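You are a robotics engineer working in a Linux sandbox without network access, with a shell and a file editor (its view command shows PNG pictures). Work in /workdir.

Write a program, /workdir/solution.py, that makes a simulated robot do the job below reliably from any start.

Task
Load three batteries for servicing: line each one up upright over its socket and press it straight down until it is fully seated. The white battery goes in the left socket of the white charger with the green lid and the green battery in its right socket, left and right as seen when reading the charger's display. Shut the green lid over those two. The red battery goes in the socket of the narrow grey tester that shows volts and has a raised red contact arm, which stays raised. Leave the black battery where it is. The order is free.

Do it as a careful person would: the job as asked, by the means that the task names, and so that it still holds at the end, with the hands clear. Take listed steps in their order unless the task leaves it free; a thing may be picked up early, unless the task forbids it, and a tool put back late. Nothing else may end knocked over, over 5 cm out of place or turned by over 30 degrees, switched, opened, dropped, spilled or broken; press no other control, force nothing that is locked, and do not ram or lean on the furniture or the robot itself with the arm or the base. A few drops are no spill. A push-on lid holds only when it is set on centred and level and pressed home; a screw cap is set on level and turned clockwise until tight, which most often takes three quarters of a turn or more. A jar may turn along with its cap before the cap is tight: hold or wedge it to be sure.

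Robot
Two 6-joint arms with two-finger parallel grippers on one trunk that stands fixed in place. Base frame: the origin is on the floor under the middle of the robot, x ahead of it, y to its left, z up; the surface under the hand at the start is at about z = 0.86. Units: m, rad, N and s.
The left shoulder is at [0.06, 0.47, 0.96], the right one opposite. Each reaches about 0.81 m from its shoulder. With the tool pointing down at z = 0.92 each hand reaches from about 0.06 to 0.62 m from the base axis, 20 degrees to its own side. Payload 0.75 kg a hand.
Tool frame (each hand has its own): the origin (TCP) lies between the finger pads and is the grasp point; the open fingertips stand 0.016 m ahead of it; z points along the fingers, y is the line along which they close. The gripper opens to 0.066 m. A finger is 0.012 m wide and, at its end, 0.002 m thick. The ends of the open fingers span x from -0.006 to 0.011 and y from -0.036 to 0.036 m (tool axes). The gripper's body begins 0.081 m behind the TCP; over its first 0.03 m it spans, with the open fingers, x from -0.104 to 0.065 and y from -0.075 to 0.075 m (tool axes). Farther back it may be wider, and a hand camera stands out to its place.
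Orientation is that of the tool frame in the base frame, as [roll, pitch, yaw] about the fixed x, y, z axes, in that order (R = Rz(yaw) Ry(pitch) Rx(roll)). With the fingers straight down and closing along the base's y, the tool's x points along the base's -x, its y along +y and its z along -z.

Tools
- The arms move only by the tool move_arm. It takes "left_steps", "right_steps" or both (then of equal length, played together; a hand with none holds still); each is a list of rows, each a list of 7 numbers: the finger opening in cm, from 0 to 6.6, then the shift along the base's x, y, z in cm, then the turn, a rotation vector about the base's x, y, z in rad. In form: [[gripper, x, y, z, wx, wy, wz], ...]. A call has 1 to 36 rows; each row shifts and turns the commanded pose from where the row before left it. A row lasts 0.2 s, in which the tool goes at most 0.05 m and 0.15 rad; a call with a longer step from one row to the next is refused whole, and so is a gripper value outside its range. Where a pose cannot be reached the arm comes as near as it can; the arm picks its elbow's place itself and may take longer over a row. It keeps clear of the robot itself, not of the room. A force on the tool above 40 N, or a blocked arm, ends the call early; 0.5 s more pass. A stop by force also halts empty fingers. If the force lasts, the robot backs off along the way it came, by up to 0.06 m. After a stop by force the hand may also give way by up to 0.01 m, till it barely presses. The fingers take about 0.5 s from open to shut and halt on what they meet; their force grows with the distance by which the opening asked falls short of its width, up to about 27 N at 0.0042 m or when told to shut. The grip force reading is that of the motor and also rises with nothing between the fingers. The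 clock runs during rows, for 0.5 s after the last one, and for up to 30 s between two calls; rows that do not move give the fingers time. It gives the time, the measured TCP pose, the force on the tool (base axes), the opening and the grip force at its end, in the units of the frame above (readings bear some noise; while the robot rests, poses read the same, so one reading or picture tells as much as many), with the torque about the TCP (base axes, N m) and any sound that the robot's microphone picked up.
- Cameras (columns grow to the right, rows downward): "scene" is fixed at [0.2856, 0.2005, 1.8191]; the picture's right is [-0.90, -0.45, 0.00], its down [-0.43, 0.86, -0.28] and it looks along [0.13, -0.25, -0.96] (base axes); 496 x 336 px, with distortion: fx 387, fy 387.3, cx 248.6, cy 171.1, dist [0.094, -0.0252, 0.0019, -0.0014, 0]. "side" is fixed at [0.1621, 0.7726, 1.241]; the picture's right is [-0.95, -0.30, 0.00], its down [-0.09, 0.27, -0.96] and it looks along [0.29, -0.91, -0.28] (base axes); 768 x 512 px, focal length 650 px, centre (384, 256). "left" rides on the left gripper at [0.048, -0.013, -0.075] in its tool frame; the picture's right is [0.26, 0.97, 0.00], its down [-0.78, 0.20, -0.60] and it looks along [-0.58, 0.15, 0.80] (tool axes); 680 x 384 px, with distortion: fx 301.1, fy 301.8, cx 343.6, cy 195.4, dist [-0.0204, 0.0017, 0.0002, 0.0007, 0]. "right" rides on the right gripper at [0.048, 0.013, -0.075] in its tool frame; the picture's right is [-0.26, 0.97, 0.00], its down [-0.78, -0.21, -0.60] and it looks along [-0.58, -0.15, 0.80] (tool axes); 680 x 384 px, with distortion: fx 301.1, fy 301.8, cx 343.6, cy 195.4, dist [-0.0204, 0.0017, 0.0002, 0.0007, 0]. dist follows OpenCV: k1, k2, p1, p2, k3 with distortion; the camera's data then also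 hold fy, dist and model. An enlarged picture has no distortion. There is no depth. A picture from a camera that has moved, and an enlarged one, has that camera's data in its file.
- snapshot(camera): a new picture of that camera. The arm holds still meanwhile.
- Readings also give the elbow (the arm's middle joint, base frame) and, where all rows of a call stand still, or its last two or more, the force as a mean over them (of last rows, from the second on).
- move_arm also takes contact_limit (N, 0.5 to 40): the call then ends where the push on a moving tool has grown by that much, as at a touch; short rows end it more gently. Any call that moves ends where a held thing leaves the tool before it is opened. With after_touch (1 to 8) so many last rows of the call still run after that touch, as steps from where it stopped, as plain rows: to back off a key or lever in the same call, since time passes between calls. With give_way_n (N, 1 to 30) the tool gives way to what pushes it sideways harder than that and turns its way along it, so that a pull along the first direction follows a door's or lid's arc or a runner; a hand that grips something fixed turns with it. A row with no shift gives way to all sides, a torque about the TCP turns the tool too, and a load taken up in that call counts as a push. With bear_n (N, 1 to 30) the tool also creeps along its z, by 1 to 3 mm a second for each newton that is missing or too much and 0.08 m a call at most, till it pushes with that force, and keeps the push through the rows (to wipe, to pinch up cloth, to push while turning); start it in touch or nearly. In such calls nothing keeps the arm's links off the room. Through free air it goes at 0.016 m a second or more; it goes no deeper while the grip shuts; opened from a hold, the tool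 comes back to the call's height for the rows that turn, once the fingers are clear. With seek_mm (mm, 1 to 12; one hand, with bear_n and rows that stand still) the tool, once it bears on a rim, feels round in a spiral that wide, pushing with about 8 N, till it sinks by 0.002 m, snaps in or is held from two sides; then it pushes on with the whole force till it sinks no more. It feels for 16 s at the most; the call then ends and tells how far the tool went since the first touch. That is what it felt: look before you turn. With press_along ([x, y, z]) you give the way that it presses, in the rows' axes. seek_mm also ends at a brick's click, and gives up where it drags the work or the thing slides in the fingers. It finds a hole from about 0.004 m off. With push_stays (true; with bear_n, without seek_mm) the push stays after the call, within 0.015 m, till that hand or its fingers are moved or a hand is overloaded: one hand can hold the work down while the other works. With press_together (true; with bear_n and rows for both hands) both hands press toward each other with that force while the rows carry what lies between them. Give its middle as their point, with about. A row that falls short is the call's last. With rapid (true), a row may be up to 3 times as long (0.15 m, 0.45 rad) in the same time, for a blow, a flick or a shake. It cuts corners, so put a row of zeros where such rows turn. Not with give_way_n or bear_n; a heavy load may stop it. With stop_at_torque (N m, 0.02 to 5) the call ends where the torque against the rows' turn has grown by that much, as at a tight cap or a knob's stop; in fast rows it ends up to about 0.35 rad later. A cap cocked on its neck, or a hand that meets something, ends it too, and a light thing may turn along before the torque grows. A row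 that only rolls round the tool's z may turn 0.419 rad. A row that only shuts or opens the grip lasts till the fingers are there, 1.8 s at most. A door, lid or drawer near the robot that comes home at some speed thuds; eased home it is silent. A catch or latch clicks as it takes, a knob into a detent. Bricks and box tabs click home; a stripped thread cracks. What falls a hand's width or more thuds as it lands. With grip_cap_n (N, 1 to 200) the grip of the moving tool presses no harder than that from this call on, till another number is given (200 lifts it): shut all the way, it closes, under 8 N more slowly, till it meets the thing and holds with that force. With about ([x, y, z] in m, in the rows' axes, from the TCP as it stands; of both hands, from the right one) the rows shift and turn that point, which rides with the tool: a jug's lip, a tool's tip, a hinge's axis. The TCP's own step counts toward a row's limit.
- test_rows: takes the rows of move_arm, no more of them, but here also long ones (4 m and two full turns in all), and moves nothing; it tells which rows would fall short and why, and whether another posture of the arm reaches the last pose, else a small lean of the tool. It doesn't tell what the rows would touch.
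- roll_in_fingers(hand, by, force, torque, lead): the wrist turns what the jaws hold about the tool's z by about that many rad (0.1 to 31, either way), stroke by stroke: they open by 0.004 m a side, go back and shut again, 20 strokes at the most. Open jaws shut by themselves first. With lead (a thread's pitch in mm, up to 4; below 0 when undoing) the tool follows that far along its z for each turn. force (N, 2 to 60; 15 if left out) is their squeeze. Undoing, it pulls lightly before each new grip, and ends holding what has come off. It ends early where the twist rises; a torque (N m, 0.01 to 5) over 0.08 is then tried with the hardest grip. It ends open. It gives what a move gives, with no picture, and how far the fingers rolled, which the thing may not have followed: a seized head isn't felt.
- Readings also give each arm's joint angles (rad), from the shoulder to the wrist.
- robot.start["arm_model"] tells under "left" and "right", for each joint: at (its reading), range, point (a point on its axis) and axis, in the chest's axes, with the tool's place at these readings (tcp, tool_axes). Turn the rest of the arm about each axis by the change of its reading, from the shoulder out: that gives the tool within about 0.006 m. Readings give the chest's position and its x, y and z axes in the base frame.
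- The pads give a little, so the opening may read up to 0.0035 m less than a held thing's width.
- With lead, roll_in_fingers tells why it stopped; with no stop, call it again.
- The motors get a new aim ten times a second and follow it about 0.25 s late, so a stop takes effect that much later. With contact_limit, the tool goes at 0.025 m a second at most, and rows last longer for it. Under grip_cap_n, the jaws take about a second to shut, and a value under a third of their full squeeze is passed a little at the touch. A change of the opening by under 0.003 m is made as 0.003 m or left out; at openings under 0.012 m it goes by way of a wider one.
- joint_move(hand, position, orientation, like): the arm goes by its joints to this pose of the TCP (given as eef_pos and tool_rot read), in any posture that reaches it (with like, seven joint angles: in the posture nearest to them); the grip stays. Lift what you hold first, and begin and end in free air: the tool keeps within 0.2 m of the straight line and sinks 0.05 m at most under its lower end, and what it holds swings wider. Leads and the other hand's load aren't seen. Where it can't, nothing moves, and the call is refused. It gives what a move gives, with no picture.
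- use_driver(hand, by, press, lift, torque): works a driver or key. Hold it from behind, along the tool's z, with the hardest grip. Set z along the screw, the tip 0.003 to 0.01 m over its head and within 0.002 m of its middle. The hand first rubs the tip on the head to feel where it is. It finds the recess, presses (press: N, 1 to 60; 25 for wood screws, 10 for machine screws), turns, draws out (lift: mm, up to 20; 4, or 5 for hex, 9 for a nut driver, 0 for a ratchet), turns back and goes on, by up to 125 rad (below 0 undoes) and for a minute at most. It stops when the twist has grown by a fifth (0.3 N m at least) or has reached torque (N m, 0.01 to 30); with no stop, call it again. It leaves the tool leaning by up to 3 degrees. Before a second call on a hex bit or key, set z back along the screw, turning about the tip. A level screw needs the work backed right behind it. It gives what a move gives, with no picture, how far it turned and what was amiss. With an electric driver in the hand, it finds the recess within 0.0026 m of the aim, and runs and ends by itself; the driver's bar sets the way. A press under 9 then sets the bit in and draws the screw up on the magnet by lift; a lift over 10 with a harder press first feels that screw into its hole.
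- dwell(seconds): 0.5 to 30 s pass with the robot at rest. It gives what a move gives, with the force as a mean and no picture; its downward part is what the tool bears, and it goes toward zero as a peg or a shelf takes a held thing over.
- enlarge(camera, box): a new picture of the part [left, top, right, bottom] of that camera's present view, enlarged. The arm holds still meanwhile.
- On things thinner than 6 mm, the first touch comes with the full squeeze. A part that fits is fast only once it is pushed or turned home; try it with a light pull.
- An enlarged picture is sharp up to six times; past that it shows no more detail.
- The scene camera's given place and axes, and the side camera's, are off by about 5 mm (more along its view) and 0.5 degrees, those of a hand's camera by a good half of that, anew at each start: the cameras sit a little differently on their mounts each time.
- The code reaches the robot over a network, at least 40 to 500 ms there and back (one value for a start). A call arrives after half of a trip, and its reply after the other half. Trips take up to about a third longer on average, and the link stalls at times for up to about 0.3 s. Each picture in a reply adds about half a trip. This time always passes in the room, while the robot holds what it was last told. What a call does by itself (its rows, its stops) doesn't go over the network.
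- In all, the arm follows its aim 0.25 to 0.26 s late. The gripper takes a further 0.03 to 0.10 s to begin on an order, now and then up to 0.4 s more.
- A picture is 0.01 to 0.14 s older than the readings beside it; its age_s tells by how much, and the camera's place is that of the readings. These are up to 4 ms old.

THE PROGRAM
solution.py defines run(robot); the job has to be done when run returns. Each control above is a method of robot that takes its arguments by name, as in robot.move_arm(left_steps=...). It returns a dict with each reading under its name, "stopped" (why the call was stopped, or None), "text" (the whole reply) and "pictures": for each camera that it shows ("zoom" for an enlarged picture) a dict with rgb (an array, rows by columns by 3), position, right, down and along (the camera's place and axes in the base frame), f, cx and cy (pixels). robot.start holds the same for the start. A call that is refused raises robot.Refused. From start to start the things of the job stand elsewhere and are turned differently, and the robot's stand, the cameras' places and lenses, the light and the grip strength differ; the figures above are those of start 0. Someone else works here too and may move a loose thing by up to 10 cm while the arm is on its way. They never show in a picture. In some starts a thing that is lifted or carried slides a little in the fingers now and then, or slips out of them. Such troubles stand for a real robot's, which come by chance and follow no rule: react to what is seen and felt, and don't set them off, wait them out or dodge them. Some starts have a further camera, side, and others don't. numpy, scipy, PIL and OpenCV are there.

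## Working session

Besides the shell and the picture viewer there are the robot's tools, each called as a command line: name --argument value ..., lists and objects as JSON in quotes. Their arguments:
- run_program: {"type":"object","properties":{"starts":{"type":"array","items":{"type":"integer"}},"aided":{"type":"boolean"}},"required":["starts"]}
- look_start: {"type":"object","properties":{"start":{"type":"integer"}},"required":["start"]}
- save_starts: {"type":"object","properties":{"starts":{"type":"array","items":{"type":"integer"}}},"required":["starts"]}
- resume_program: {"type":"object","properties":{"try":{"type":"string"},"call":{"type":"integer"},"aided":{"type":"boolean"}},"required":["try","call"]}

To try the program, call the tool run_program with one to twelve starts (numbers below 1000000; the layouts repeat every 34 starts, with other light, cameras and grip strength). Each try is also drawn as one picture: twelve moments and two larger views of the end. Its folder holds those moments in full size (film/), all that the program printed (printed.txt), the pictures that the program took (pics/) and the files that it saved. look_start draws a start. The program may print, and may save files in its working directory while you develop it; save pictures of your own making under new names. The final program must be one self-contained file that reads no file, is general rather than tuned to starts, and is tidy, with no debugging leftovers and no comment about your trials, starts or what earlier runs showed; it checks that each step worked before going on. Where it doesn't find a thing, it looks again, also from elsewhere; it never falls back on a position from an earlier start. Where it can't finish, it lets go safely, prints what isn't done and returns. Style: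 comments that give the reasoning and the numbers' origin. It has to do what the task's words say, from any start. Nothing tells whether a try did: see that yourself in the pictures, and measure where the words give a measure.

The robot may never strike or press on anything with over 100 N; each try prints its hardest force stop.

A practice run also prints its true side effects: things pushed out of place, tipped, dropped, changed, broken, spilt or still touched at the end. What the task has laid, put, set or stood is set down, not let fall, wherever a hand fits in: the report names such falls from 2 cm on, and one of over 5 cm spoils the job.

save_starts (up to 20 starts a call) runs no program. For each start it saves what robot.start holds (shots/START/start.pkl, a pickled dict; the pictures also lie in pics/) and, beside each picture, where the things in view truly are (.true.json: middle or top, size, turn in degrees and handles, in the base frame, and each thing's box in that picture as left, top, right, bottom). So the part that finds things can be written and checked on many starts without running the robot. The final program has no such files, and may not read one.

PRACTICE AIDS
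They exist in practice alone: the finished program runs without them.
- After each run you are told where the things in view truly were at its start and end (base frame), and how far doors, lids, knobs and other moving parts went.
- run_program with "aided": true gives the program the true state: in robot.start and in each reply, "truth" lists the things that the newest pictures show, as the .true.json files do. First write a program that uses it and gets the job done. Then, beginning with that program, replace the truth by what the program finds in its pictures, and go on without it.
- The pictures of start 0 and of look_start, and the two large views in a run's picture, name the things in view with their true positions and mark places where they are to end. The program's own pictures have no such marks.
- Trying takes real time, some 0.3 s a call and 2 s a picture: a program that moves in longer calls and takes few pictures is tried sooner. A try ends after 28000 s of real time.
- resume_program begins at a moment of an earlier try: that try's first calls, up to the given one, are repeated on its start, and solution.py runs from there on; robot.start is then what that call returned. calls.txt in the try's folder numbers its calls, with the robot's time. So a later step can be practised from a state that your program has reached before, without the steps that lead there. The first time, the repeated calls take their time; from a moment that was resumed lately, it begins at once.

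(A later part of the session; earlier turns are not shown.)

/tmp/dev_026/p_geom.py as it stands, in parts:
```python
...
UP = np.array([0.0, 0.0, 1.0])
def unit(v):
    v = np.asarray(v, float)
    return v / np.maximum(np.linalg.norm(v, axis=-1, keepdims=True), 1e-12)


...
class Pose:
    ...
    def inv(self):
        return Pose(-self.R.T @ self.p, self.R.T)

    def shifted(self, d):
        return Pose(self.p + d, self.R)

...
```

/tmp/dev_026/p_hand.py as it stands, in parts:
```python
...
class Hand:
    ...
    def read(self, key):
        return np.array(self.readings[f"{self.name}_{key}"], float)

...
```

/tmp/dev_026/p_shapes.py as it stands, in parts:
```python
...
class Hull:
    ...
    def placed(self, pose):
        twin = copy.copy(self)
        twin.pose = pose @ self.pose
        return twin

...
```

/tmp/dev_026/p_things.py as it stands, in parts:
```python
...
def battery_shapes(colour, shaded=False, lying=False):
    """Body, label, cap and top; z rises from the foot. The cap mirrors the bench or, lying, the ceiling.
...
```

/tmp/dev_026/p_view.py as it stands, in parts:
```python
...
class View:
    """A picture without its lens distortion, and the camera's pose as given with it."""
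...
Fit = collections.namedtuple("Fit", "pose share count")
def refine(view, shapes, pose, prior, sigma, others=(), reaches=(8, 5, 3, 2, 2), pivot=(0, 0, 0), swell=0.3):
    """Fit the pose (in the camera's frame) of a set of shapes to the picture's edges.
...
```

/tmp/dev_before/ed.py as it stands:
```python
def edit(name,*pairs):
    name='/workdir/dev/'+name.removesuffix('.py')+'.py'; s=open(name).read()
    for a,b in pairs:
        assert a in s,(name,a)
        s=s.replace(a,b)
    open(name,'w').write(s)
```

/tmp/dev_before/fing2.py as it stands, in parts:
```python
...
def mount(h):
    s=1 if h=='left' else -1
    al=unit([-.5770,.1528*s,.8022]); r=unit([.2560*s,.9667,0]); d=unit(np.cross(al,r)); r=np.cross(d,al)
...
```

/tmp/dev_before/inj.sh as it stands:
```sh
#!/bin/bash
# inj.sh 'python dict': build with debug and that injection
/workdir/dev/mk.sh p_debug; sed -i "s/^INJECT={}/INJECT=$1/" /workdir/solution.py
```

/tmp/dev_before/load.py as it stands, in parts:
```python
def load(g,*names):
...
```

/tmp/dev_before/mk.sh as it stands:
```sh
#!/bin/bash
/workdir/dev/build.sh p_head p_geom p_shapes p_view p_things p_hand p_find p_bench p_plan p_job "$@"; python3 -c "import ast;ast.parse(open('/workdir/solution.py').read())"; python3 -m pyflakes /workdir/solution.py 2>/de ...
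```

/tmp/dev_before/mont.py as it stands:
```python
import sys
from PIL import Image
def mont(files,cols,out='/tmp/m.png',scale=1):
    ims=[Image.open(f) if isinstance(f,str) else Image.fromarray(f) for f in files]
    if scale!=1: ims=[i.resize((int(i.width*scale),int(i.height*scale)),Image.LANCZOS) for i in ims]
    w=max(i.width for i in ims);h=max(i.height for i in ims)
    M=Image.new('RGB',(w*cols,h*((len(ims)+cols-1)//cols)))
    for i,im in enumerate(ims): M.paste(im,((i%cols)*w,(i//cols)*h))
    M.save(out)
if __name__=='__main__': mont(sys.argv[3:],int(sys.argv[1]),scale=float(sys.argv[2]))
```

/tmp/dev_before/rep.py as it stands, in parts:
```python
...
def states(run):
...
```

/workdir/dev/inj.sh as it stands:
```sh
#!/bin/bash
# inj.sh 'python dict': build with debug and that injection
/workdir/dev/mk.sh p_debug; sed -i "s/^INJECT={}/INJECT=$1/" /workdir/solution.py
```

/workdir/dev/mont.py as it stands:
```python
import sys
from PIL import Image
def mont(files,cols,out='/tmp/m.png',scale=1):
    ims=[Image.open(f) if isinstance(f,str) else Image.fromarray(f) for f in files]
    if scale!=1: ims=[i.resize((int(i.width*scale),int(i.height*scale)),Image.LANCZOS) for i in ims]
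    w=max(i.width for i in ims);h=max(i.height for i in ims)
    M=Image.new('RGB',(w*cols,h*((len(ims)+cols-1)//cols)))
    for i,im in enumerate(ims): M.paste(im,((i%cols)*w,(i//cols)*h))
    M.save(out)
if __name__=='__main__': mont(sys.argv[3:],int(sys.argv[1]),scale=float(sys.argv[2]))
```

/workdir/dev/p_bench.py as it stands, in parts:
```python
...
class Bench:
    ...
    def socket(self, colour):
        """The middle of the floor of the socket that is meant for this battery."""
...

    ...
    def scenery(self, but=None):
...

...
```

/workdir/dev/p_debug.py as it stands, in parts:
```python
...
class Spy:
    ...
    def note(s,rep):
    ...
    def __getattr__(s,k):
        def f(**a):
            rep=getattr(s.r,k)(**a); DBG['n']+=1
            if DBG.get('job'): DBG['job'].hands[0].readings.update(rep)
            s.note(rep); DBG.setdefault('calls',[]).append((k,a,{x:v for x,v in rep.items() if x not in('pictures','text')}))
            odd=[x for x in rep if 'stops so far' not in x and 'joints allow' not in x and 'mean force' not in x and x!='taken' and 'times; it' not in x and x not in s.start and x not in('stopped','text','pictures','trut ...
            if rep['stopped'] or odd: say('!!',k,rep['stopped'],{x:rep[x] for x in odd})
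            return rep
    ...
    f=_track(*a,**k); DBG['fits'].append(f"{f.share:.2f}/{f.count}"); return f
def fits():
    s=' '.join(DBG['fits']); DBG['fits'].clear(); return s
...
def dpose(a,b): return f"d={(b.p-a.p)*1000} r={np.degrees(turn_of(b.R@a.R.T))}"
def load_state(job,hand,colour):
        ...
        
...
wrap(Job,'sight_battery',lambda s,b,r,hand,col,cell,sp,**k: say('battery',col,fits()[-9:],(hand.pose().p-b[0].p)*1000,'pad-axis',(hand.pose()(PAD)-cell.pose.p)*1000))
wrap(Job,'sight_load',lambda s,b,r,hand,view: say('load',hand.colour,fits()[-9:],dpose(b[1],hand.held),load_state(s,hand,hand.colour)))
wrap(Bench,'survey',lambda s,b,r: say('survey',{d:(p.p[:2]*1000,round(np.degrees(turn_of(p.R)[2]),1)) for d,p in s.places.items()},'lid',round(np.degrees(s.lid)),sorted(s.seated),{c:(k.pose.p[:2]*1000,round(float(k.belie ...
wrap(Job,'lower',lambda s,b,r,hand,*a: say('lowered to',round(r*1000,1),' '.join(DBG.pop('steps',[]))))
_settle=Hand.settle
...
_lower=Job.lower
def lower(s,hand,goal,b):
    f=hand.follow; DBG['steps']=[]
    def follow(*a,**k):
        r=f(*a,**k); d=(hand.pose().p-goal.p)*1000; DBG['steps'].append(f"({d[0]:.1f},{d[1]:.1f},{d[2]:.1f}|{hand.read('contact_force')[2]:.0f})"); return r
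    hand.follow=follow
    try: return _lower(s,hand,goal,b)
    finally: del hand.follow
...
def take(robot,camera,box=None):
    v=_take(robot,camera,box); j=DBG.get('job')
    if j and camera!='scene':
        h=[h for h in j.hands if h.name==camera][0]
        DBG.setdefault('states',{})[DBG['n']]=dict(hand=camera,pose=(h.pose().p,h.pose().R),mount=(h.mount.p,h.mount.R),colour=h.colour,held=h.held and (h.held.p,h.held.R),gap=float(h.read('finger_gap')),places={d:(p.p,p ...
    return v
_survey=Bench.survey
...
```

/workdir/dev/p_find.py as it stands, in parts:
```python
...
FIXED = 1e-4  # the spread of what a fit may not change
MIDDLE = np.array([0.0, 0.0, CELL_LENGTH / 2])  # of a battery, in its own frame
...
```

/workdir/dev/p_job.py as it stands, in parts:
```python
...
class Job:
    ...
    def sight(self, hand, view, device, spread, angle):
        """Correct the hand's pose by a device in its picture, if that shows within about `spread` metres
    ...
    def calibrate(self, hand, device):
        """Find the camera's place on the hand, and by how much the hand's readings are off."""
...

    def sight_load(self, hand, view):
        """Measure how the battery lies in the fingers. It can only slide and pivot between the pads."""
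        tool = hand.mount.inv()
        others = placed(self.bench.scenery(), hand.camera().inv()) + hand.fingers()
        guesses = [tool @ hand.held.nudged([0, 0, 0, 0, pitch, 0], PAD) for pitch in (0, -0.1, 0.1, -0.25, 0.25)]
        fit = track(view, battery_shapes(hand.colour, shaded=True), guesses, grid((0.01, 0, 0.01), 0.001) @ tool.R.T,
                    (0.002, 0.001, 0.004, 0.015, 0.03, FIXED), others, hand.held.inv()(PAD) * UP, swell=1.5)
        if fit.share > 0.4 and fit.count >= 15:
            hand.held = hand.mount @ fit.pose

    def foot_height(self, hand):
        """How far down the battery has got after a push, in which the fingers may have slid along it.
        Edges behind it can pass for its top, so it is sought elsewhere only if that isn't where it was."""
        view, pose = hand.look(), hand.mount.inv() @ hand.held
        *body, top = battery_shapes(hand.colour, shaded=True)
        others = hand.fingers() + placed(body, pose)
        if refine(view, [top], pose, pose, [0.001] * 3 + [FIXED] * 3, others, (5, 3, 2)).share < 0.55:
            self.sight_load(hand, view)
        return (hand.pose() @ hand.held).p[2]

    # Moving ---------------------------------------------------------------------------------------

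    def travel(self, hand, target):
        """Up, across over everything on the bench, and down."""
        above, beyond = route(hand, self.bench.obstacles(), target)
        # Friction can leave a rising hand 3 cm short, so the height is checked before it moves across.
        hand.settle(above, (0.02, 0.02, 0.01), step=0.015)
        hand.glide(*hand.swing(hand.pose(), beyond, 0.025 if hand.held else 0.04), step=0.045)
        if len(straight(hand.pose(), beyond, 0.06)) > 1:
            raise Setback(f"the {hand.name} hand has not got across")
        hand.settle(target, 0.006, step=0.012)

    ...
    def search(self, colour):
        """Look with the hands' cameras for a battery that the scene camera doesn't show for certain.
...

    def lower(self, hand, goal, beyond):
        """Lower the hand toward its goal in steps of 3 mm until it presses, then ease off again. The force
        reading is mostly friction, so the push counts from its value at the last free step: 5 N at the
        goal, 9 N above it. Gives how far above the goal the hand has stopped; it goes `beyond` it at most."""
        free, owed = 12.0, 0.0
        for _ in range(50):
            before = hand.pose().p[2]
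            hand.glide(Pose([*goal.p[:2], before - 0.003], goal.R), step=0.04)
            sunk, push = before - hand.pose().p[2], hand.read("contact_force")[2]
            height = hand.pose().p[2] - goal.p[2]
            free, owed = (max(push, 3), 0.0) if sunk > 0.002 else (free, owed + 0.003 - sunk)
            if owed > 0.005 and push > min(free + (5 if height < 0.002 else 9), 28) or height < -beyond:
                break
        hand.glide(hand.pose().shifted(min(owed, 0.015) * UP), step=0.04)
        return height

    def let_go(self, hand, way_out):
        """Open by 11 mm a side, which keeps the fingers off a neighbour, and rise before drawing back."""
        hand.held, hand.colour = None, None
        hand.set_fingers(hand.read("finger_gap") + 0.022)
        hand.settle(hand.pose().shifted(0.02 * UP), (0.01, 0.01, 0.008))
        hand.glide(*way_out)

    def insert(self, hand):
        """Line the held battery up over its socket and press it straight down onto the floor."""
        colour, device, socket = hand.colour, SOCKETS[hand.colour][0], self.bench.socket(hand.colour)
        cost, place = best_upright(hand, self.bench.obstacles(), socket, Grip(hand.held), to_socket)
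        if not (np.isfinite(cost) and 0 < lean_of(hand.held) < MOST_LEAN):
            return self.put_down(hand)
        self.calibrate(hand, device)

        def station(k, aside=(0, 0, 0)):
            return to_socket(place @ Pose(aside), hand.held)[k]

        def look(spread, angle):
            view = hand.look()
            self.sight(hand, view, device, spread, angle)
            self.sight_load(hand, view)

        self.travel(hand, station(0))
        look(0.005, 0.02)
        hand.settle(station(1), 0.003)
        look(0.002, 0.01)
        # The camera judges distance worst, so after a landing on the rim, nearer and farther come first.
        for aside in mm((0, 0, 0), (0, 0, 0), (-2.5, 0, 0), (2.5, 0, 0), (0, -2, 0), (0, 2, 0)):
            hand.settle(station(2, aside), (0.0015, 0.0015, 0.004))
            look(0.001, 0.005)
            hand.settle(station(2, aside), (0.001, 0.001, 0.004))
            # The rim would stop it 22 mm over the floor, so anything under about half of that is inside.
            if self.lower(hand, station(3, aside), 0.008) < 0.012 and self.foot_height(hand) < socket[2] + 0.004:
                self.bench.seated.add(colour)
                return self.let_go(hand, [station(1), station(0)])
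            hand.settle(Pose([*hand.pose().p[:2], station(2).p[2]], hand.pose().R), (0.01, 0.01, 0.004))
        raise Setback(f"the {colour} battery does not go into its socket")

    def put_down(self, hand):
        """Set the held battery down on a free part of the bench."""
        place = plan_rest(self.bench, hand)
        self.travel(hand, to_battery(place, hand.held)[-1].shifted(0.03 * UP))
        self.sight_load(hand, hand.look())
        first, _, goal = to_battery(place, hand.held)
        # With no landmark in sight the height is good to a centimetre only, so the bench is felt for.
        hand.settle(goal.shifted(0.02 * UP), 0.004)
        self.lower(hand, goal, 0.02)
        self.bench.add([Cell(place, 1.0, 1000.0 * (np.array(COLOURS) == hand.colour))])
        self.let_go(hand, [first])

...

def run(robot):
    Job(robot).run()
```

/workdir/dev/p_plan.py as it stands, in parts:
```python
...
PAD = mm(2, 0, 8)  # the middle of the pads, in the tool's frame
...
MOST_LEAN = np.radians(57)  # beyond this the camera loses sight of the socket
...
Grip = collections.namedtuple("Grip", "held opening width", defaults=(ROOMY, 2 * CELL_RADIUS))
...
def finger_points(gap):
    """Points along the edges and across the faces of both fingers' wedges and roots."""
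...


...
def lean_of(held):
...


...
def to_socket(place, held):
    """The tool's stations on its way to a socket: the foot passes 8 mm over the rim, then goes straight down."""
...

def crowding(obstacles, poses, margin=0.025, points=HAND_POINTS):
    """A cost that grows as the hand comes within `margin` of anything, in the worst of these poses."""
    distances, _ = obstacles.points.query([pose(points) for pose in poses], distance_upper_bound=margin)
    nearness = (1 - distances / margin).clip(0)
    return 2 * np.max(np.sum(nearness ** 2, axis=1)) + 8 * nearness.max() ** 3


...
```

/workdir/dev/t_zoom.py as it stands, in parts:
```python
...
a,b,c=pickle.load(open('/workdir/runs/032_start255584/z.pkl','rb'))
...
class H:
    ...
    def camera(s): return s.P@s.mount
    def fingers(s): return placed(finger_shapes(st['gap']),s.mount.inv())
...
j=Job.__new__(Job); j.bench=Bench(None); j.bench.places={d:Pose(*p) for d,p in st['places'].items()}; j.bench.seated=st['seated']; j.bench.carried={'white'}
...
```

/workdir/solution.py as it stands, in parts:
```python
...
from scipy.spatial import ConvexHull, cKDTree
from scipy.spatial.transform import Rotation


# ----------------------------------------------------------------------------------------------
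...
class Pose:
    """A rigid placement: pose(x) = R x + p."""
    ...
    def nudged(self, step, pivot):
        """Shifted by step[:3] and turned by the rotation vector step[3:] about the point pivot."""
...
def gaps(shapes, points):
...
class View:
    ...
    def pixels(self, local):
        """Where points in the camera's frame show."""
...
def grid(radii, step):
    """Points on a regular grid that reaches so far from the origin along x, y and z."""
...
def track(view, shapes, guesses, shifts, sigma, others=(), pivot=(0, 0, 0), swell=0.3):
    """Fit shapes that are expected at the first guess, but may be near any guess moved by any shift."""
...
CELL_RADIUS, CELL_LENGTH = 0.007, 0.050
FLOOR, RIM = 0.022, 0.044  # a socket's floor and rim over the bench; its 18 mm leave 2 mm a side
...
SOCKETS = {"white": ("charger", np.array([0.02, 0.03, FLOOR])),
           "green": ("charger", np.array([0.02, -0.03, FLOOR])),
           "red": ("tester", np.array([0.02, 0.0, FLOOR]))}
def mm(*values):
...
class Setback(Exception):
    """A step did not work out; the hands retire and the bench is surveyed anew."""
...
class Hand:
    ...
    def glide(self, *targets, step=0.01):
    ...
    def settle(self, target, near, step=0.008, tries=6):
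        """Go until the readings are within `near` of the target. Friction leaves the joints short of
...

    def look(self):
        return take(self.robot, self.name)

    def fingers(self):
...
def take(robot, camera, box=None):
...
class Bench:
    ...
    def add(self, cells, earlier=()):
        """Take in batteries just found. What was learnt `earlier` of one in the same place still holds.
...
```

View /tmp/a1.png

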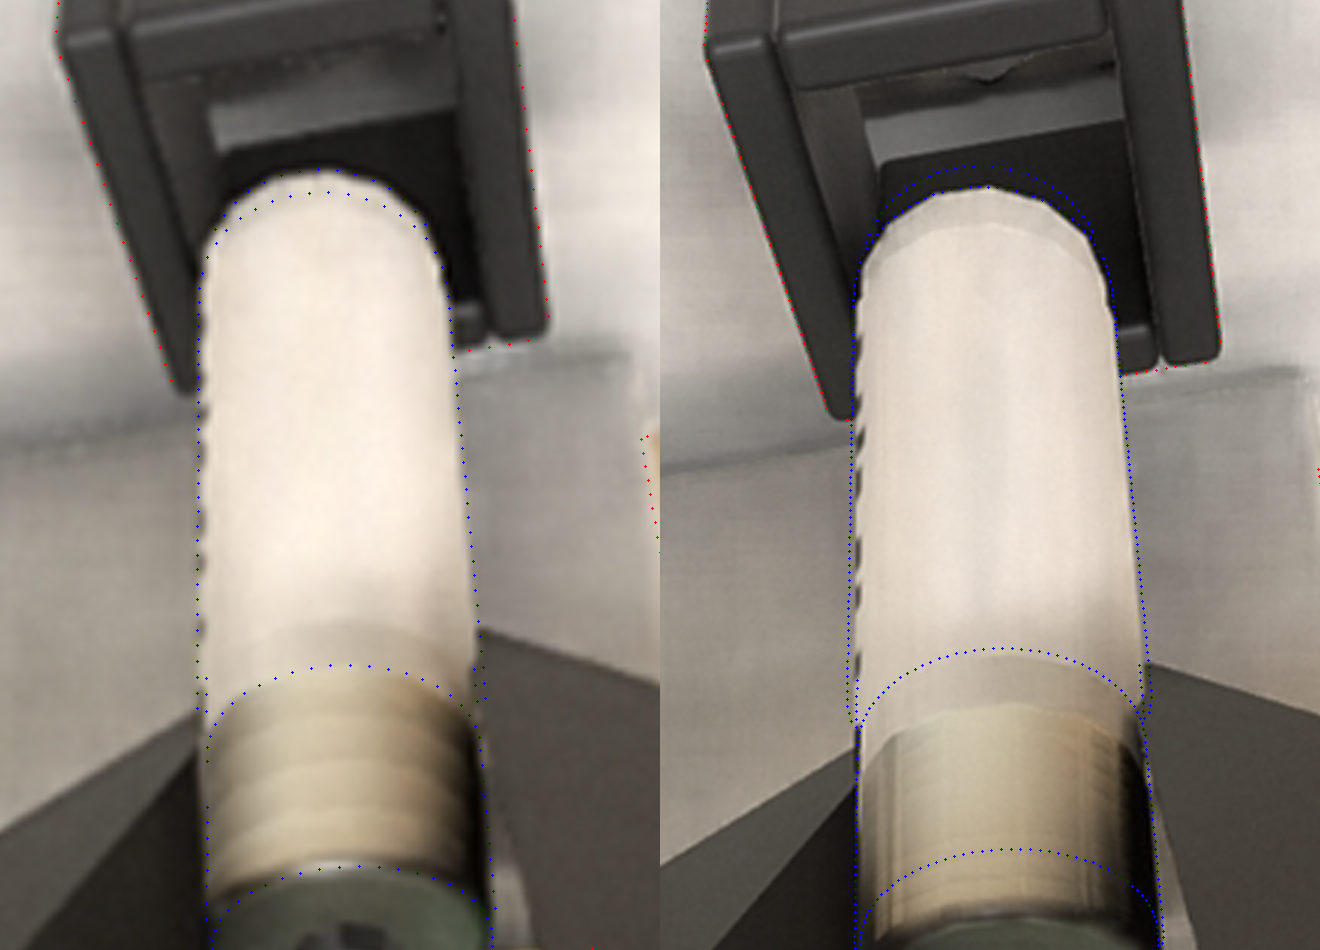

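```bash
cd /workdir; cat >> dev/t_zoom.py <<'E'
print('--- depth profile')
S.track=_t
for v in (View(a['pictures']['right']),View(b['pictures']['zoom'])):
    h=H(); j.sight(h,v,'charger',.001,.005); print('cam',(h.camera().p-H().camera().p)*1000)
    others=placed(j.bench.scenery(),h.camera().inv())+h.fingers()
    p0=h.mount.inv()@h.held
    for sw in (1.5,.3):
      for dz in (0,.003):
        p=p0.shifted(unit(p0(MIDDLE))*dz); f=Fit(p,0,0)
        for _ in range(4): f=refine(v,battery_shapes('white',shaded=True),f.pose,f.pose,(0.004,0.002,0.004,0.03,0.06,FIXED),others,(3,3,2,2),h.held.inv()(PAD)*UP,sw)
        B=h.camera()@f.pose; print(f'swell {sw} start {dz} {f.share:.2f}/{f.count} mid',(B(MIDDLE)-j.bench.socket('white'))*1000,'foot',(B.p-j.bench.socket('white'))*1000,'lean',np.degrees(B.R[:2,2]))
E
python3 dev/t_zoom.py | tail -11
```

```text
--- depth profile
cam [-0.2 -0.2  0.1]
swell 1.5 start 0 0.78/115 mid [ 0.  -0.2 53.7] foot [-0.5 -0.2 28.7] lean [ 1.2 -0.1]
swell 1.5 start 0.003 0.77/104 mid [ 1.8 -0.5 52. ] foot [ 0.6 -0.4 27.1] lean [ 2.7 -0.2]
swell 0.3 start 0 0.75/100 mid [ 2.3 -0.5 51.6] foot [ 0.9 -0.4 26.6] lean [ 3.1 -0.2]
swell 0.3 start 0.003 0.75/100 mid [ 2.3 -0.5 51.6] foot [ 0.9 -0.4 26.6] lean [ 3.1 -0.2]
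cam [-0.3 -0.3 -0. ]
swell 1.5 start 0 0.65/226 mid [ 0.3 -0.4 51.6] foot [ 1.4 -0.5 26.7] lean [-2.5  0.3]
swell 1.5 start 0.003 0.65/196 mid [ 3.3 -0.7 50.1] foot [ 2.2 -0.7 25.1] lean [ 2.6 -0.1]
swell 0.3 start 0 0.64/207 mid [ 1.1 -0.4 52.3] foot [ 0.7 -0.4 27.3] lean [0.8 0. ]
swell 0.3 start 0.003 0.68/202 mid [ 1.7 -0.5 51.7] foot [ 1.1 -0.5 26.7] lean [1.3 0. ]
```

```bash
cd /workdir; cp -r dev /tmp/dev_028; cat dev/ed.py; cat dev/load.py | head -30; nproc; python3 - <<'E'
import re,glob,numpy as np
out=[];n=0
for f in sorted(glob.glob('/workdir/runs/0*/log.txt')):
    run=f.split('/')[3]
    if int(run[:3])<22: continue
    L=open(f).read().split('\n')
    for a,b in zip(L,L[1:]):
        m=re.search(r'lowered to (\S+)',a)
        if m and float(m.group(1))<12:
            n+=1
            if ' load ' in b: out.append((run,m.group(1),b[:24],b[-30:]))
print(n,len(out))
for o in out: print(*o)
E
ls runs/027_start28 runs/027_start28/pics | head -20; python3 -c "
import pickle;s=pickle.load(open('/workdir/runs/030_start255584/states.pkl','rb'));print(sorted(s)[:20]);print([t for t in s[155]['truth'] if 'rech' in t['name']][0])"; ls runs/030_start255584/pics | grep right.png | head -20 | tr '\n' ' '
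```

```text
def edit(name,*pairs):
    name='/workdir/dev/'+name.removesuffix('.py')+'.py'; s=open(name).read()
    for a,b in pairs:
        assert a in s,(name,a)
        s=s.replace(a,b)
    open(name,'w').write(s)
def load(g,*names):
    for n in names: exec(compile(open(f'/workdir/dev/{n}.py').read(),n,'exec'),g)
2
82 3
027_start4 0.5 [351] load white 0.59/63 2] err [-1.   0.2  0.3] tilt 1
030_start255584 0.6 [72] load green 0.80/62   0.5] err [0.5 0.6 0.2] tilt 1
030_start255584 -0.8 [254] load white 0.32/59 ] err [13.3  1.  -9.6] tilt 53
runs/027_start28:
calls.pkl
calls.txt
film
film.png
log.txt
pics
printed.txt
solution.py
states.pkl
surveys.pkl

runs/027_start28/pics:
000_left.json
000_left.png
000_right.json
000_right.png
000_scene.json
000_scene.png
000_side.json
[18, 20, 37, 39, 42, 45, 49, 52, 55, 57, 72, 92, 94, 96, 98, 106, 110, 112, 114, 128]
{'name': 'rechargeable battery', 'centre': [0.571, -0.121, 0.934], 'size': [0.014, 0.013, 0.05], 'yaw': -2.0, 'tilt': 1, 'foot_top_z': [0.909, 0.959]}
000_right.png 022_right.png 024_right.png 045_right.png 047_right.png 051_right.png 054_right.png 059_right.png 063_right.png 067_right.png 070_right.png 088_right.png 163_right.png 165_right.png 168_right.png 173_right.png 176_right.png 179_right.png 181_right.png 196_right.png 
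```

```bash
cd /workdir/dev; python3 - <<'E'
from ed import edit
edit('p_hand',('''    def look(self):
        return take(self.robot, self.name)
''','''    def look(self, box=None):
        return take(self.robot, self.name, box)
'''))
edit('p_head',('from scipy.spatial.transform import Rotation\n','from scipy.spatial.transform import Rotation\nfrom scipy.special import expit\n'))
edit('p_plan',('''def crowding(obstacles''','''class Aim:
    """Where to hold a battery's foot over its socket, in the axes of `place`. The foot may truly lie some
    way from where it is seen, most of all along the line of sight. Each landing on the rim tells more."""
    ERRORS = grid(mm(6, 4, 0), 0.0005)

    def __init__(self):
        self.odds = np.exp(-np.linalg.norm(self.ERRORS / mm(1.0, 0.6, 1), axis=1))

    def enters(self, foot):
        """The chance, for each error, of a foot seen there: it has 2 mm a side, and 0.6 mm of rounded edges."""
        return expit((0.0026 - np.abs(foot + self.ERRORS)[:, :2]) / 0.0005).prod(1)

    def best(self):
        return max(self.ERRORS, key=lambda foot: self.odds @ self.enters(foot))

    def landed(self, foot, sight):
        """A foot that meets the rim too soon, by a millimetre or more, is farther off than it looks."""
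        early = foot[2] - (RIM - FLOOR) + self.ERRORS[:, 0] * sight[2] / sight[0]
        self.odds *= (1.02 - self.enters(foot)) / (1 + (early / 0.001) ** 2)


def crowding(obstacles'''))
s=open('p_job.py').read()
a=s.index('    def sight_load('); b=s.index('    # Moving ---')
s=s[:a]+'''    def sight_load(self, hand, view):
        """Measure how the battery lies in the fingers; False if it isn't made out. It can only slide and
        pivot between the pads."""
        tool, shapes, pivot = hand.mount.inv(), battery_shapes(hand.colour, shaded=True), hand.held.inv()(PAD) * UP
        others = placed(self.bench.scenery(), hand.camera().inv()) + hand.fingers()
        guesses = [tool @ hand.held.nudged([0, 0, 0, 0, pitch, 0], PAD) for pitch in (0, -0.1, 0.1, -0.25, 0.25)]
        fit = track(view, shapes, guesses, grid((0.01, 0, 0.01), 0.001) @ tool.R.T,
                    (0.002, 0.001, 0.004, 0.015, 0.03, FIXED), others, pivot, swell=1.5)
        if fit.share < 0.4 or fit.count < 15:
            return False
        # Its distance shows only in its width, a pixel for 2 mm, which blur spoils. So it is enlarged.
        corners = view.pixels(fit.pose(np.vstack([shape.hull for shape in shapes])))
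        zoom = hand.look(np.clip([corners.min(0) - 12, corners.max(0) + 12], 0, view.size).ravel())
        fine = refine(zoom, shapes, fit.pose, fit.pose, (0.004, 0.001, 0.004, 0.015, 0.06, FIXED), others,
                      (6, 4, 3, 3, 2, 2), pivot)
        hand.held = hand.mount @ (fine if fine.share > 0.45 else fit).pose
        return True

    def is_seated(self, hand):
        """Whether the held battery stands on the floor of its socket. In a push the fingers may slide along
        it. Edges behind it can pass for its top, so it is sought elsewhere only if that isn't where it was."""
        view, pose = hand.look(), hand.mount.inv() @ hand.held
        *body, top = battery_shapes(hand.colour, shaded=True)
        fit = refine(view, [top], pose, pose, [0.001] * 3 + [FIXED] * 3, hand.fingers() + placed(body, pose), (5, 3, 2))
        if fit.share < 0.55 and not self.sight_load(hand, view):
            return False
        # The socket's play lets a battery lean by 10 degrees at most.
        battery = hand.pose() @ hand.held
        return battery.p[2] < self.bench.socket(hand.colour)[2] + 0.004 and battery.R[2, 2] > np.cos(np.radians(12))

'''+s[b:]
a=s.index('    def lower('); b=s.index('    def let_go(')
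s=s[:a]+'''    def lower(self, hand, goal, beyond, rim=np.inf):
        """Lower the hand toward its goal in steps of 3 mm until it presses, then ease off again. Gives the
        way from the goal to where the hand first touched; it goes `beyond` the goal at most.

        The force reading is mostly friction, up to 7 N in free air, so the push counts from its value at
        the last free step: 5 N at the goal and 9 N above it. At the height of a `rim` the first sure touch
        is enough, since the battery would pivot or slide in the fingers."""
        free, owed, trail = 7.0, 0.0, [hand.pose().p - goal.p]
        for _ in range(50):
            hand.glide(goal.shifted((trail[-1][2] - 0.003) * UP), step=0.04)
            trail.append(hand.pose().p - goal.p)
            height, sunk, push = trail[-1][2], trail[-2][2] - trail[-1][2], hand.read("contact_force")[2]
            free, owed = (np.clip(push, 3, 15), 0.0) if sunk > 0.002 else (free, owed + 0.003 - sunk)
            touches = abs(height - rim) < 0.005 and sunk < 0.001 and push > max(free + 3, 9)
            if touches or owed > 0.005 and push > free + (5 if height < 0.002 else 9) or height < -beyond:
                break
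        hand.glide(hand.pose().shifted(min(owed, 0.015) * UP), step=0.04)
        return next(point for point in trail if point[2] < height + 0.001)

'''+s[b:]
a=s.index('    def insert('); b=s.index('    def put_down(')
s=s[:a]+'''    def insert(self, hand):
        """Line the held battery up over its socket and press it straight down onto the floor."""
        colour, device, obstacles, aim = hand.colour, SOCKETS[hand.colour][0], self.bench.obstacles(), Aim()
        cost, place = best_upright(hand, obstacles, self.bench.socket(colour), Grip(hand.held), to_socket)
        if not (np.isfinite(cost) and 0 < lean_of(hand.held) < MOST_LEAN):
            return self.put_down(hand)
        self.calibrate(hand, device)

        def station(k, aside=(0, 0, 0)):
            return to_socket(place @ Pose(aside), hand.held)[k]

        def look(spread, angle):
            view = hand.look()
            self.sight(hand, view, device, spread, angle)
            return self.sight_load(hand, view)

        self.travel(hand, station(0))
        look(0.005, 0.02)
        hand.settle(station(1), 0.003)
        look(0.002, 0.01)
        for pushes in range(6):
            aside = aim.best()
            hand.settle(station(2, aside), (0.0015, 0.0015, 0.004))
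            # If the battery has slid so far that the fingers would meet the socket, it is gripped anew.
            lost = not look(0.001, 0.005) and pushes
            if lost or gaps(obstacles.shapes, station(3)(finger_points(2 * CELL_RADIUS))).min() < 0:
                return self.put_down(hand)
            hand.settle(station(2, aside), (0.001, 0.001, 0.004))
            foot = aside + self.lower(hand, station(3, aside), 0.008, RIM - FLOOR) @ place.R
            # The rim stops it 22 mm over the floor, so anything under about half of that is inside.
            if foot[2] > 0.012:
                aim.landed(foot, (place(foot) - hand.camera().p) @ place.R)
            elif self.is_seated(hand):
                self.bench.seated.add(colour)
                return self.let_go(hand, [station(1), station(0)])
            hand.settle(Pose([*hand.pose().p[:2], station(2).p[2]], hand.pose().R), (0.01, 0.01, 0.004))
        raise Setback(f"the {colour} battery does not go into its socket")

'''+s[b:]
open('p_job.py','w').write(s)
edit('p_debug',
("say('lowered to',round(r*1000,1),","say('lowered to',round(r[2]*1000,1),"),
("def lower(s,hand,goal,b):","def lower(s,hand,goal,*b):"),
("return _lower(s,hand,goal,b)","return _lower(s,hand,goal,*b)"),
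("fits()[-9:],dpose(b[1],hand.held),load_state(s,hand,hand.colour)))","fits()[-9:],DBG.get('fine'),dpose(b[1],hand.held),load_state(s,hand,hand.colour)))\nwrap(Job,'is_seated',lambda s,b,r,hand: say('seated',r,DBG.get('fine'),load_state(s,hand,hand.colour)))\nwrap(Aim,'landed',lambda s,b,r,foot,sight: say('landed',foot*1000,'sight',unit(sight),'next',s.best()*1000))"),
("def fits():","_refine=refine\ndef refine(*a,**k):\n    f=_refine(*a,**k); DBG['fine']=f'{f.share:.2f}/{f.count}'; return f\ndef fits():"),
("            s.note(rep); DBG","            if rep.get('pictures'): DBG['pic']=list(rep['pictures'].values())[0]\n            s.note(rep); DBG"),
("carried=set(j.bench.carried),truth=DBG['truth'])\n    return v","carried=set(j.bench.carried),truth=DBG['truth'],zoom=box is not None,pic=h.held and DBG['pic'])\n    return v"),
("def run(robot):",'''_best=best_upright
def best_upright(hand,obstacles,foot,grip,stations=to_battery):
    c,place=_best(hand,obstacles,foot,grip,stations)
    if stations is to_socket and hand.held and place and hand.colour in INJECT.get('aim',{}):
        e=mm(*INJECT['aim'][hand.colour]); say('INJECT aim',e*1000); place=place@Pose(e)
    return c,place
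def run(robot):'''))
E
cd ..; dev/inj.sh "dict(aim=dict(white=(3.5,0,-3),green=(-3.5,0,3),red=(1,3.3,0)))"; awk 'length>120' dev/p_job.py dev/p_plan.py; python3 - <<'E'
import sys; sys.path.insert(0,'/workdir')
import os; os.chdir('/tmp')
from solution import *
for e in ([3.5,0,-3],[-3.5,0,3],[1,3.3,0],[4,0,0],[0,-3.5,0],[-4,0,1]):
    a=Aim(); e=mm(*e); seq=[]
    for k in range(6):
        s=a.best(); seq.append(s[:2]*1000)
        if np.abs((s+e)[:2]).max()<.0026: break
        Aim.landed(a,s+[0,0,.022-e[2]],np.array([.7,0,-.7]))
    print(e*1000,*seq)
E
```

```text
[ 3.5  0.  -3. ] [0. 0.] [-2.5  0. ]
[-3.5  0.   3. ] [0. 0.] [2.5 0. ]
[1.  3.3 0. ] [0. 0.] [0. 0.] [0. 0.] [0.  2.5] [ 0. -3.]
[4. 0. 0.] [0. 0.] [0. 0.] [0. 0.] [0.  2.5] [ 0. -3.] [0.  2.5]
[ 0.  -3.5  0. ] [0. 0.] [0. 0.] [0. 0.] [0.  2.5]
[-4.  0.  1.] [0. 0.] [1. 0.] [1. 0.] [ 1.  -2.5] [1. 3.] [ 1.  -2.5]
```

```bash
cd /workdir/dev; python3 - <<'E'
from ed import edit
edit('p_plan',('mm(1.0, 0.6, 1)','mm(2, 1, 1)'),('(1.02 - self.enters(foot)) / (1 + (early / 0.001) ** 2)','(1 - self.enters(foot)) * (0.3 + 1 / (1 + (early / 0.001) ** 2))'),
("""        \"\"\"A foot that meets the rim too soon, by a millimetre or more, is farther off than it looks.\"\"\"""",
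"""        \"\"\"Take in a landing. A foot that meets the rim too soon is most likely farther off than it looks;
        the height of a touch is good to a millimetre.\"\"\""""))
E
cd ..; dev/inj.sh "dict(aim=dict(white=(3.5,0,-3),green=(-3.5,0,3),red=(1,3.3,0)))"; python3 - <<'E'
import sys; sys.path.insert(0,'/workdir')
import os; os.chdir('/tmp')
from solution import *
for e,d in (([3.5,0,-3],0),([-3.5,0,3],0),([1,3.3,0],0),([4,0,0],0),([0,-3.5,0],0),([-4,0,1],0),([0,0,0],2.9),([1.4,0,-2],2.9),([6,0,-4],0)):
    a=Aim(); e=mm(*e); seq=[]
    for k in range(6):
        s=a.best(); seq.append(s[:2]*1000); s=s+[d/1000*(k==0),0,0]
        if np.abs((s+e)[:2]).max()<.0026: break
        Aim.landed(a,s+[0,0,.022-e[2]],np.array([.7,0,-.7]))
    print(e*1000,d,*seq)
E
```

```text
[ 3.5  0.  -3. ] 0 [0. 0.] [-3.  0.]
[-3.5  0.   3. ] 0 [0. 0.] [3. 0.]
[1.  3.3 0. ] 0 [0. 0.] [1.5 0. ] [-2.  0.] [ 0. -3.]
[4. 0. 0.] 0 [0. 0.] [1.5 0. ] [-2.  0.]
[ 0.  -3.5  0. ] 0 [0. 0.] [1.5 0. ] [-2.  0.] [ 0. -3.] [0. 3.]
[-4.  0.  1.] 0 [0. 0.] [2.5 0. ]
[0. 0. 0.] 2.9 [0. 0.] [-1.  0.]
[ 1.4  0.  -2. ] 2.9 [0. 0.] [-1.5  0. ]
[ 6.  0. -4.] 0 [0. 0.] [-3.5  0. ]
```

run_program --starts '[255584,13,8,5,3]' --aided true

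```text
start 255584: the program ran to its end; ended at 390 s after 289 calls; force stops 0; side effects: none; picture: runs/033_start255584/film.png
truly, at the start (base frame, m): rechargeable battery middle [0.372, -0.094, 0.885], turned 34.0 degrees; battery charger first well top [0.57, -0.12, 0.882], turned -90.0 degrees; rechargeable battery middle [0.371, -0.219, 0.885], turned -73.0 degrees; battery charger second well top [0.57, -0.18, 0.882], turned -90.0 degrees; battery charger lid middle [0.619, -0.15, 0.97], turned to 100.2 degrees (shut 0.0, open 105.0); alkaline battery middle [0.486, 0.226, 0.885], turned -114.0 degrees; battery tester well top [0.47, 0.02, 0.882], turned -90.0 degrees; alkaline battery middle [0.34, -0.17, 0.885], turned 90.0 degrees; battery tester contact lid middle [0.518, 0.02, 0.97], turned to 100.1 degrees (shut 0.0, open 105.0); battery tester test button middle [0.432, -0.008, 0.885], slid to -0.0 (shut 0.0, open 0.003); battery tester middle [0.45, 0.02, 0.898], turned -90.0 degrees; light bulb middle [0.408, -0.39, 0.917], turned 90.0 degrees; battery charger middle [0.55, -0.15, 0.896], turned -90.0 degrees; light bulb middle [0.408, -0.485, 0.917], turned 90.0 degrees; drive eraser start button middle [0.653, 0.08, 1.003], slid to -0.0 (shut 0.0, open 0.003); hard drive middle [0.378, 0.335, 0.873], turned -90.0 degrees
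truly, at the end (base frame, m): rechargeable battery middle [0.566, -0.121, 0.907], turned -8.0 degrees; battery charger first well top [0.568, -0.122, 0.882], turned -92.0 degrees; rechargeable battery middle [0.564, -0.18, 0.907], turned -120.0 degrees; battery charger second well top [0.566, -0.182, 0.882], turned -92.0 degrees; battery charger lid middle [0.575, -0.152, 0.937], turned to 0.4 degrees (shut 0.0, open 105.0); alkaline battery middle [0.469, 0.026, 0.907], turned 164.0 degrees; battery tester well top [0.47, 0.024, 0.882], turned -87.0 degrees; alkaline battery middle [0.34, -0.17, 0.885], turned 90.0 degrees; hard drive middle [0.378, 0.335, 0.873], turned -90.0 degrees
truly, parts that move: battery charger lid turns from 0 (shut) to 105 (open) degrees: 100.2 at the start, 0.4 to 105 on the way, 0.4 at the end; battery tester contact lid turns from 0 (shut) to 105 (open) degrees: 100.1 at the start, 100.1 to 105 on the way, 105 at the end; battery tester test button slides from 0 (shut) to 3 (open) mm: -0 at the start, -0 to -0 on the way, -0 at the end; drive eraser start button slides from 0 (shut) to 3 (open) mm: -0 at the start, -0 to -0 on the way, -0 at the end; bulb tester test button slides from 0 (shut) to 3 (open) mm: -0 at the start, -0 to -0 on the way, -0 at the end; drive eraser drawer slides from 0 (shut) to 170 (open) mm: 0 at the start, 0 to 0 on the way, 0 at the end
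Setback: what was taken for the white battery is of another colour.

start 13: the program ran to its end; ended at 420 s after 314 calls; force stops 0; side effects: none; picture: runs/033_start13/film.png
truly, at the start (base frame, m): rechargeable battery middle [0.508, -0.131, 0.885], turned 180.0 degrees; battery charger first well top [0.62, -0.12, 0.882], turned -90.0 degrees; rechargeable battery middle [0.462, -0.296, 0.885], turned 89.0 degrees; battery charger second well top [0.62, -0.18, 0.882], turned -90.0 degrees; battery charger lid middle [0.669, -0.15, 0.97], turned to 100.2 degrees (shut 0.0, open 105.0); alkaline battery middle [0.495, 0.176, 0.885], turned 14.0 degrees; battery tester well top [0.52, 0.02, 0.882], turned -90.0 degrees; alkaline battery middle [0.39, -0.17, 0.885], turned 90.0 degrees; battery tester test button middle [0.482, -0.008, 0.885], slid to -0.0 (shut 0.0, open 0.003); light bulb middle [0.458, -0.39, 0.917], turned 90.0 degrees; battery tester contact lid middle [0.568, 0.02, 0.97], turned to 100.1 degrees (shut 0.0, open 105.0); battery tester middle [0.5, 0.02, 0.898], turned -90.0 degrees; light bulb middle [0.458, -0.485, 0.917], turned 90.0 degrees; hard drive middle [0.428, 0.335, 0.873], turned -90.0 degrees; battery charger middle [0.6, -0.15, 0.896], turned -90.0 degrees; bulb stand middle [0.458, -0.485, 0.871], turned -90.0 degrees
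truly, at the end (base frame, m): rechargeable battery middle [0.617, -0.123, 0.907], turned 179.0 degrees; battery charger first well top [0.619, -0.121, 0.882], turned -92.0 degrees; rechargeable battery middle [0.615, -0.182, 0.907], turned 149.0 degrees; battery charger second well top [0.618, -0.181, 0.882], turned -92.0 degrees; battery charger lid middle [0.626, -0.151, 0.937], turned to 0.4 degrees (shut 0.0, open 105.0); alkaline battery middle [0.521, 0.022, 0.907], turned 23.0 degrees; battery tester well top [0.52, 0.021, 0.882], turned -89.0 degrees; alkaline battery middle [0.39, -0.17, 0.885], turned 90.0 degrees
truly, parts that move: battery charger lid turns from 0 (shut) to 105 (open) degrees: 100.2 at the start, 0.4 to 105 on the way, 0.4 at the end; battery tester test button slides from 0 (shut) to 3 (open) mm: -0 at the start, -0 to -0 on the way, -0 at the end; battery tester contact lid turns from 0 (shut) to 105 (open) degrees: 100.1 at the start, 100.1 to 105 on the way, 105 at the end; drive eraser start button slides from 0 (shut) to 3 (open) mm: -0 at the start, -0 to -0 on the way, -0 at the end; drive eraser drawer slides from 0 (shut) to 170 (open) mm: 0 at the start, 0 to 0 on the way, 0 at the end; bulb tester test button slides from 0 (shut) to 3 (open) mm: -0 at the start, -0 to -0 on the way, -0 at the end

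start 8: the program ran to its end; ended at 471 s after 287 calls; force stops 0; side effects: none; picture: runs/033_start8/film.png
truly, at the start (base frame, m): rechargeable battery middle [0.452, -0.053, 0.885], turned -154.0 degrees; battery charger first well top [0.57, -0.07, 0.882], turned -90.0 degrees; rechargeable battery middle [0.406, -0.25, 0.885], turned 178.0 degrees; battery charger second well top [0.57, -0.13, 0.882], turned -90.0 degrees; battery charger lid middle [0.619, -0.1, 0.97], turned to 100.2 degrees (shut 0.0, open 105.0); alkaline battery middle [0.379, 0.141, 0.885], turned 17.0 degrees; battery tester well top [0.47, 0.07, 0.882], turned -90.0 degrees; alkaline battery middle [0.34, -0.12, 0.885], turned 90.0 degrees; battery tester test button middle [0.432, 0.042, 0.885], slid to -0.0 (shut 0.0, open 0.003); battery tester contact lid middle [0.518, 0.07, 0.97], turned to 100.1 degrees (shut 0.0, open 105.0); battery tester middle [0.45, 0.07, 0.898], turned -90.0 degrees; light bulb middle [0.408, -0.34, 0.917], turned 90.0 degrees; battery charger middle [0.55, -0.1, 0.896], turned -90.0 degrees; light bulb middle [0.408, -0.435, 0.917], turned 90.0 degrees; drive eraser start button middle [0.653, 0.13, 1.003], slid to -0.0 (shut 0.0, open 0.003); hard drive middle [0.378, 0.385, 0.873], turned -90.0 degrees
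truly, at the end (base frame, m): rechargeable battery middle [0.566, -0.072, 0.907], turned 174.0 degrees; battery charger first well top [0.568, -0.071, 0.882], turned -92.0 degrees; rechargeable battery middle [0.564, -0.13, 0.907], turned -140.0 degrees; battery charger second well top [0.565, -0.131, 0.882], turned -92.0 degrees; battery charger lid middle [0.574, -0.102, 0.937], turned to 0.4 degrees (shut 0.0, open 105.0); alkaline battery middle [0.471, 0.072, 0.907], turned 72.0 degrees; battery tester well top [0.47, 0.07, 0.882], turned -90.0 degrees; alkaline battery middle [0.34, -0.12, 0.885], turned 90.0 degrees; light bulb middle [0.408, -0.34, 0.917], turned 90.0 degrees; light bulb middle [0.408, -0.435, 0.917], turned 90.0 degrees; hard drive middle [0.378, 0.385, 0.873], turned -90.0 degrees
truly, parts that move: battery charger lid turns from 0 (shut) to 105 (open) degrees: 100.2 at the start, 0.4 to 105 on the way, 0.4 at the end; battery tester test button slides from 0 (shut) to 3 (open) mm: -0 at the start, -0 to -0 on the way, -0 at the end; battery tester contact lid turns from 0 (shut) to 105 (open) degrees: 100.1 at the start, 100.1 to 100.8 on the way, 100.8 at the end; drive eraser start button slides from 0 (shut) to 3 (open) mm: -0 at the start, -0 to -0 on the way, -0 at the end; drive eraser drawer slides from 0 (shut) to 170 (open) mm: 0 at the start, 0 to 0 on the way, 0 at the end; bulb tester test button slides from 0 (shut) to 3 (open) mm: -0 at the start, -0 to -0 on the way, -0 at the end

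start 5: the program ran to its end; ended at 487 s after 297 calls; force stops 0; side effects: none; picture: runs/033_start5/film.png
truly, at the start (base frame, m): rechargeable battery middle [0.457, 0.023, 0.885], turned -178.0 degrees; battery charger first well top [0.57, 0.03, 0.882], turned -90.0 degrees; rechargeable battery middle [0.378, -0.053, 0.885], turned 53.0 degrees; battery charger second well top [0.57, -0.03, 0.882], turned -90.0 degrees; battery charger lid middle [0.619, 0.0, 0.97], turned to 100.2 degrees (shut 0.0, open 105.0); alkaline battery middle [0.5, 0.254, 0.885], turned -140.0 degrees; battery tester well top [0.47, 0.17, 0.882], turned -90.0 degrees; alkaline battery middle [0.34, -0.02, 0.885], turned 90.0 degrees; battery tester contact lid middle [0.518, 0.17, 0.97], turned to 100.1 degrees (shut 0.0, open 105.0); battery tester test button middle [0.432, 0.142, 0.885], slid to -0.0 (shut 0.0, open 0.003); light bulb middle [0.408, -0.24, 0.917], turned 90.0 degrees; battery tester middle [0.45, 0.17, 0.898], turned -90.0 degrees; light bulb middle [0.408, -0.335, 0.917], turned 90.0 degrees; drive eraser start button middle [0.653, 0.23, 1.003], slid to -0.0 (shut 0.0, open 0.003); bulb stand middle [0.408, -0.335, 0.871], turned -90.0 degrees; battery charger middle [0.55, 0.0, 0.896], turned -90.0 degrees
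truly, at the end (base frame, m): rechargeable battery middle [0.568, 0.031, 0.907], turned -171.0 degrees; battery charger first well top [0.57, 0.03, 0.882], turned -90.0 degrees; rechargeable battery middle [0.571, -0.029, 0.907], turned -84.0 degrees; battery charger second well top [0.57, -0.03, 0.882], turned -90.0 degrees; battery charger lid middle [0.578, 0.0, 0.937], turned to 0.4 degrees (shut 0.0, open 105.0); alkaline battery middle [0.47, 0.173, 0.907], turned -114.0 degrees; battery tester well top [0.47, 0.17, 0.882], turned -90.0 degrees; light bulb middle [0.408, -0.24, 0.917], turned 90.0 degrees; light bulb middle [0.408, -0.335, 0.917], turned 90.0 degrees; alkaline battery middle [0.34, -0.02, 0.885], turned 90.0 degrees; battery tester test button middle [0.432, 0.142, 0.885], slid to -0.0 (shut 0.0, open 0.003); bulb stand middle [0.408, -0.335, 0.871], turned -90.0 degrees; light bulb middle [0.408, -0.43, 0.917], turned 90.0 degrees; battery tester middle [0.45, 0.17, 0.898], turned -90.0 degrees; battery tester contact lid middle [0.519, 0.171, 0.97], turned to 102.7 degrees (shut 0.0, open 105.0)
truly, parts that move: battery charger lid turns from 0 (shut) to 105 (open) degrees: 100.2 at the start, 0.4 to 102.3 on the way, 0.4 at the end; battery tester contact lid turns from 0 (shut) to 105 (open) degrees: 100.1 at the start, 100.1 to 102.7 on the way, 102.7 at the end; battery tester test button slides from 0 (shut) to 3 (open) mm: -0 at the start, -0 to -0 on the way, -0 at the end; drive eraser start button slides from 0 (shut) to 3 (open) mm: -0 at the start, -0 to -0 on the way, -0 at the end; drive eraser drawer slides from 0 (shut) to 170 (open) mm: 0 at the start, 0 to 0 on the way, 0 at the end; bulb tester test button slides from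 0 (shut) to 3 (open) mm: -0 at the start, -0 to -0 on the way, -0 at the end

start 3: the program ran to its end; ended at 394 s after 275 calls; force stops 0; side effects: none; picture: runs/033_start3/film.png
truly, at the start (base frame, m): rechargeable battery middle [0.461, 0.029, 0.885], turned -23.0 degrees; battery charger first well top [0.57, -0.02, 0.882], turned -90.0 degrees; rechargeable battery middle [0.484, -0.17, 0.885], turned 39.0 degrees; battery charger second well top [0.57, -0.08, 0.882], turned -90.0 degrees; battery charger lid middle [0.619, -0.05, 0.97], turned to 100.2 degrees (shut 0.0, open 105.0); alkaline battery middle [0.454, 0.233, 0.885], turned 77.0 degrees; battery tester well top [0.47, 0.12, 0.882], turned -90.0 degrees; alkaline battery middle [0.34, -0.07, 0.885], turned 90.0 degrees; battery tester test button middle [0.432, 0.092, 0.885], slid to -0.0 (shut 0.0, open 0.003); battery tester contact lid middle [0.518, 0.12, 0.97], turned to 100.1 degrees (shut 0.0, open 105.0); light bulb middle [0.408, -0.29, 0.917], turned 90.0 degrees; battery tester middle [0.45, 0.12, 0.898], turned -90.0 degrees; battery charger middle [0.55, -0.05, 0.896], turned -90.0 degrees; light bulb middle [0.408, -0.385, 0.917], turned 90.0 degrees; hard drive middle [0.378, 0.435, 0.873], turned -90.0 degrees; bulb stand middle [0.408, -0.385, 0.871], turned -90.0 degrees
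truly, at the end (base frame, m): rechargeable battery middle [0.567, -0.024, 0.907], turned -25.0 degrees; battery charger first well top [0.569, -0.022, 0.882], turned -90.0 degrees; rechargeable battery middle [0.567, -0.08, 0.907], turned 82.0 degrees; battery charger second well top [0.569, -0.082, 0.882], turned -90.0 degrees; battery charger lid middle [0.577, -0.052, 0.937], turned to 0.4 degrees (shut 0.0, open 105.0); alkaline battery middle [0.467, 0.124, 0.907], turned 95.0 degrees; battery tester well top [0.469, 0.122, 0.882], turned -90.0 degrees; alkaline battery middle [0.34, -0.07, 0.885], turned 90.0 degrees; light bulb middle [0.408, -0.29, 0.917], turned 90.0 degrees; light bulb middle [0.408, -0.385, 0.917], turned 90.0 degrees; battery tester test button middle [0.431, 0.094, 0.885], slid to -0.0 (shut 0.0, open 0.003); hard drive middle [0.378, 0.435, 0.873], turned -90.0 degrees; battery tester middle [0.449, 0.122, 0.898], turned -90.0 degrees; battery tester contact lid middle [0.519, 0.122, 0.97], turned to 105.0 degrees (shut 0.0, open 105.0)
truly, parts that move: battery charger lid turns from 0 (shut) to 105 (open) degrees: 100.2 at the start, 0.3 to 105 on the way, 0.4 at the end; battery tester test button slides from 0 (shut) to 3 (open) mm: -0 at the start, -0 to -0 on the way, -0 at the end; battery tester contact lid turns from 0 (shut) to 105 (open) degrees: 100.1 at the start, 100.1 to 105 on the way, 105 at the end; bulb tester test button slides from 0 (shut) to 3 (open) mm: -0 at the start, -0 to -0 on the way, -0 at the end; drive eraser start button slides from 0 (shut) to 3 (open) mm: -0 at the start, -0 to -0 on the way, -0 at the end; drive eraser drawer slides from 0 (shut) to 170 (open) mm: 0 at the start, 0 to 0 on the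 way, 0 at the end
```

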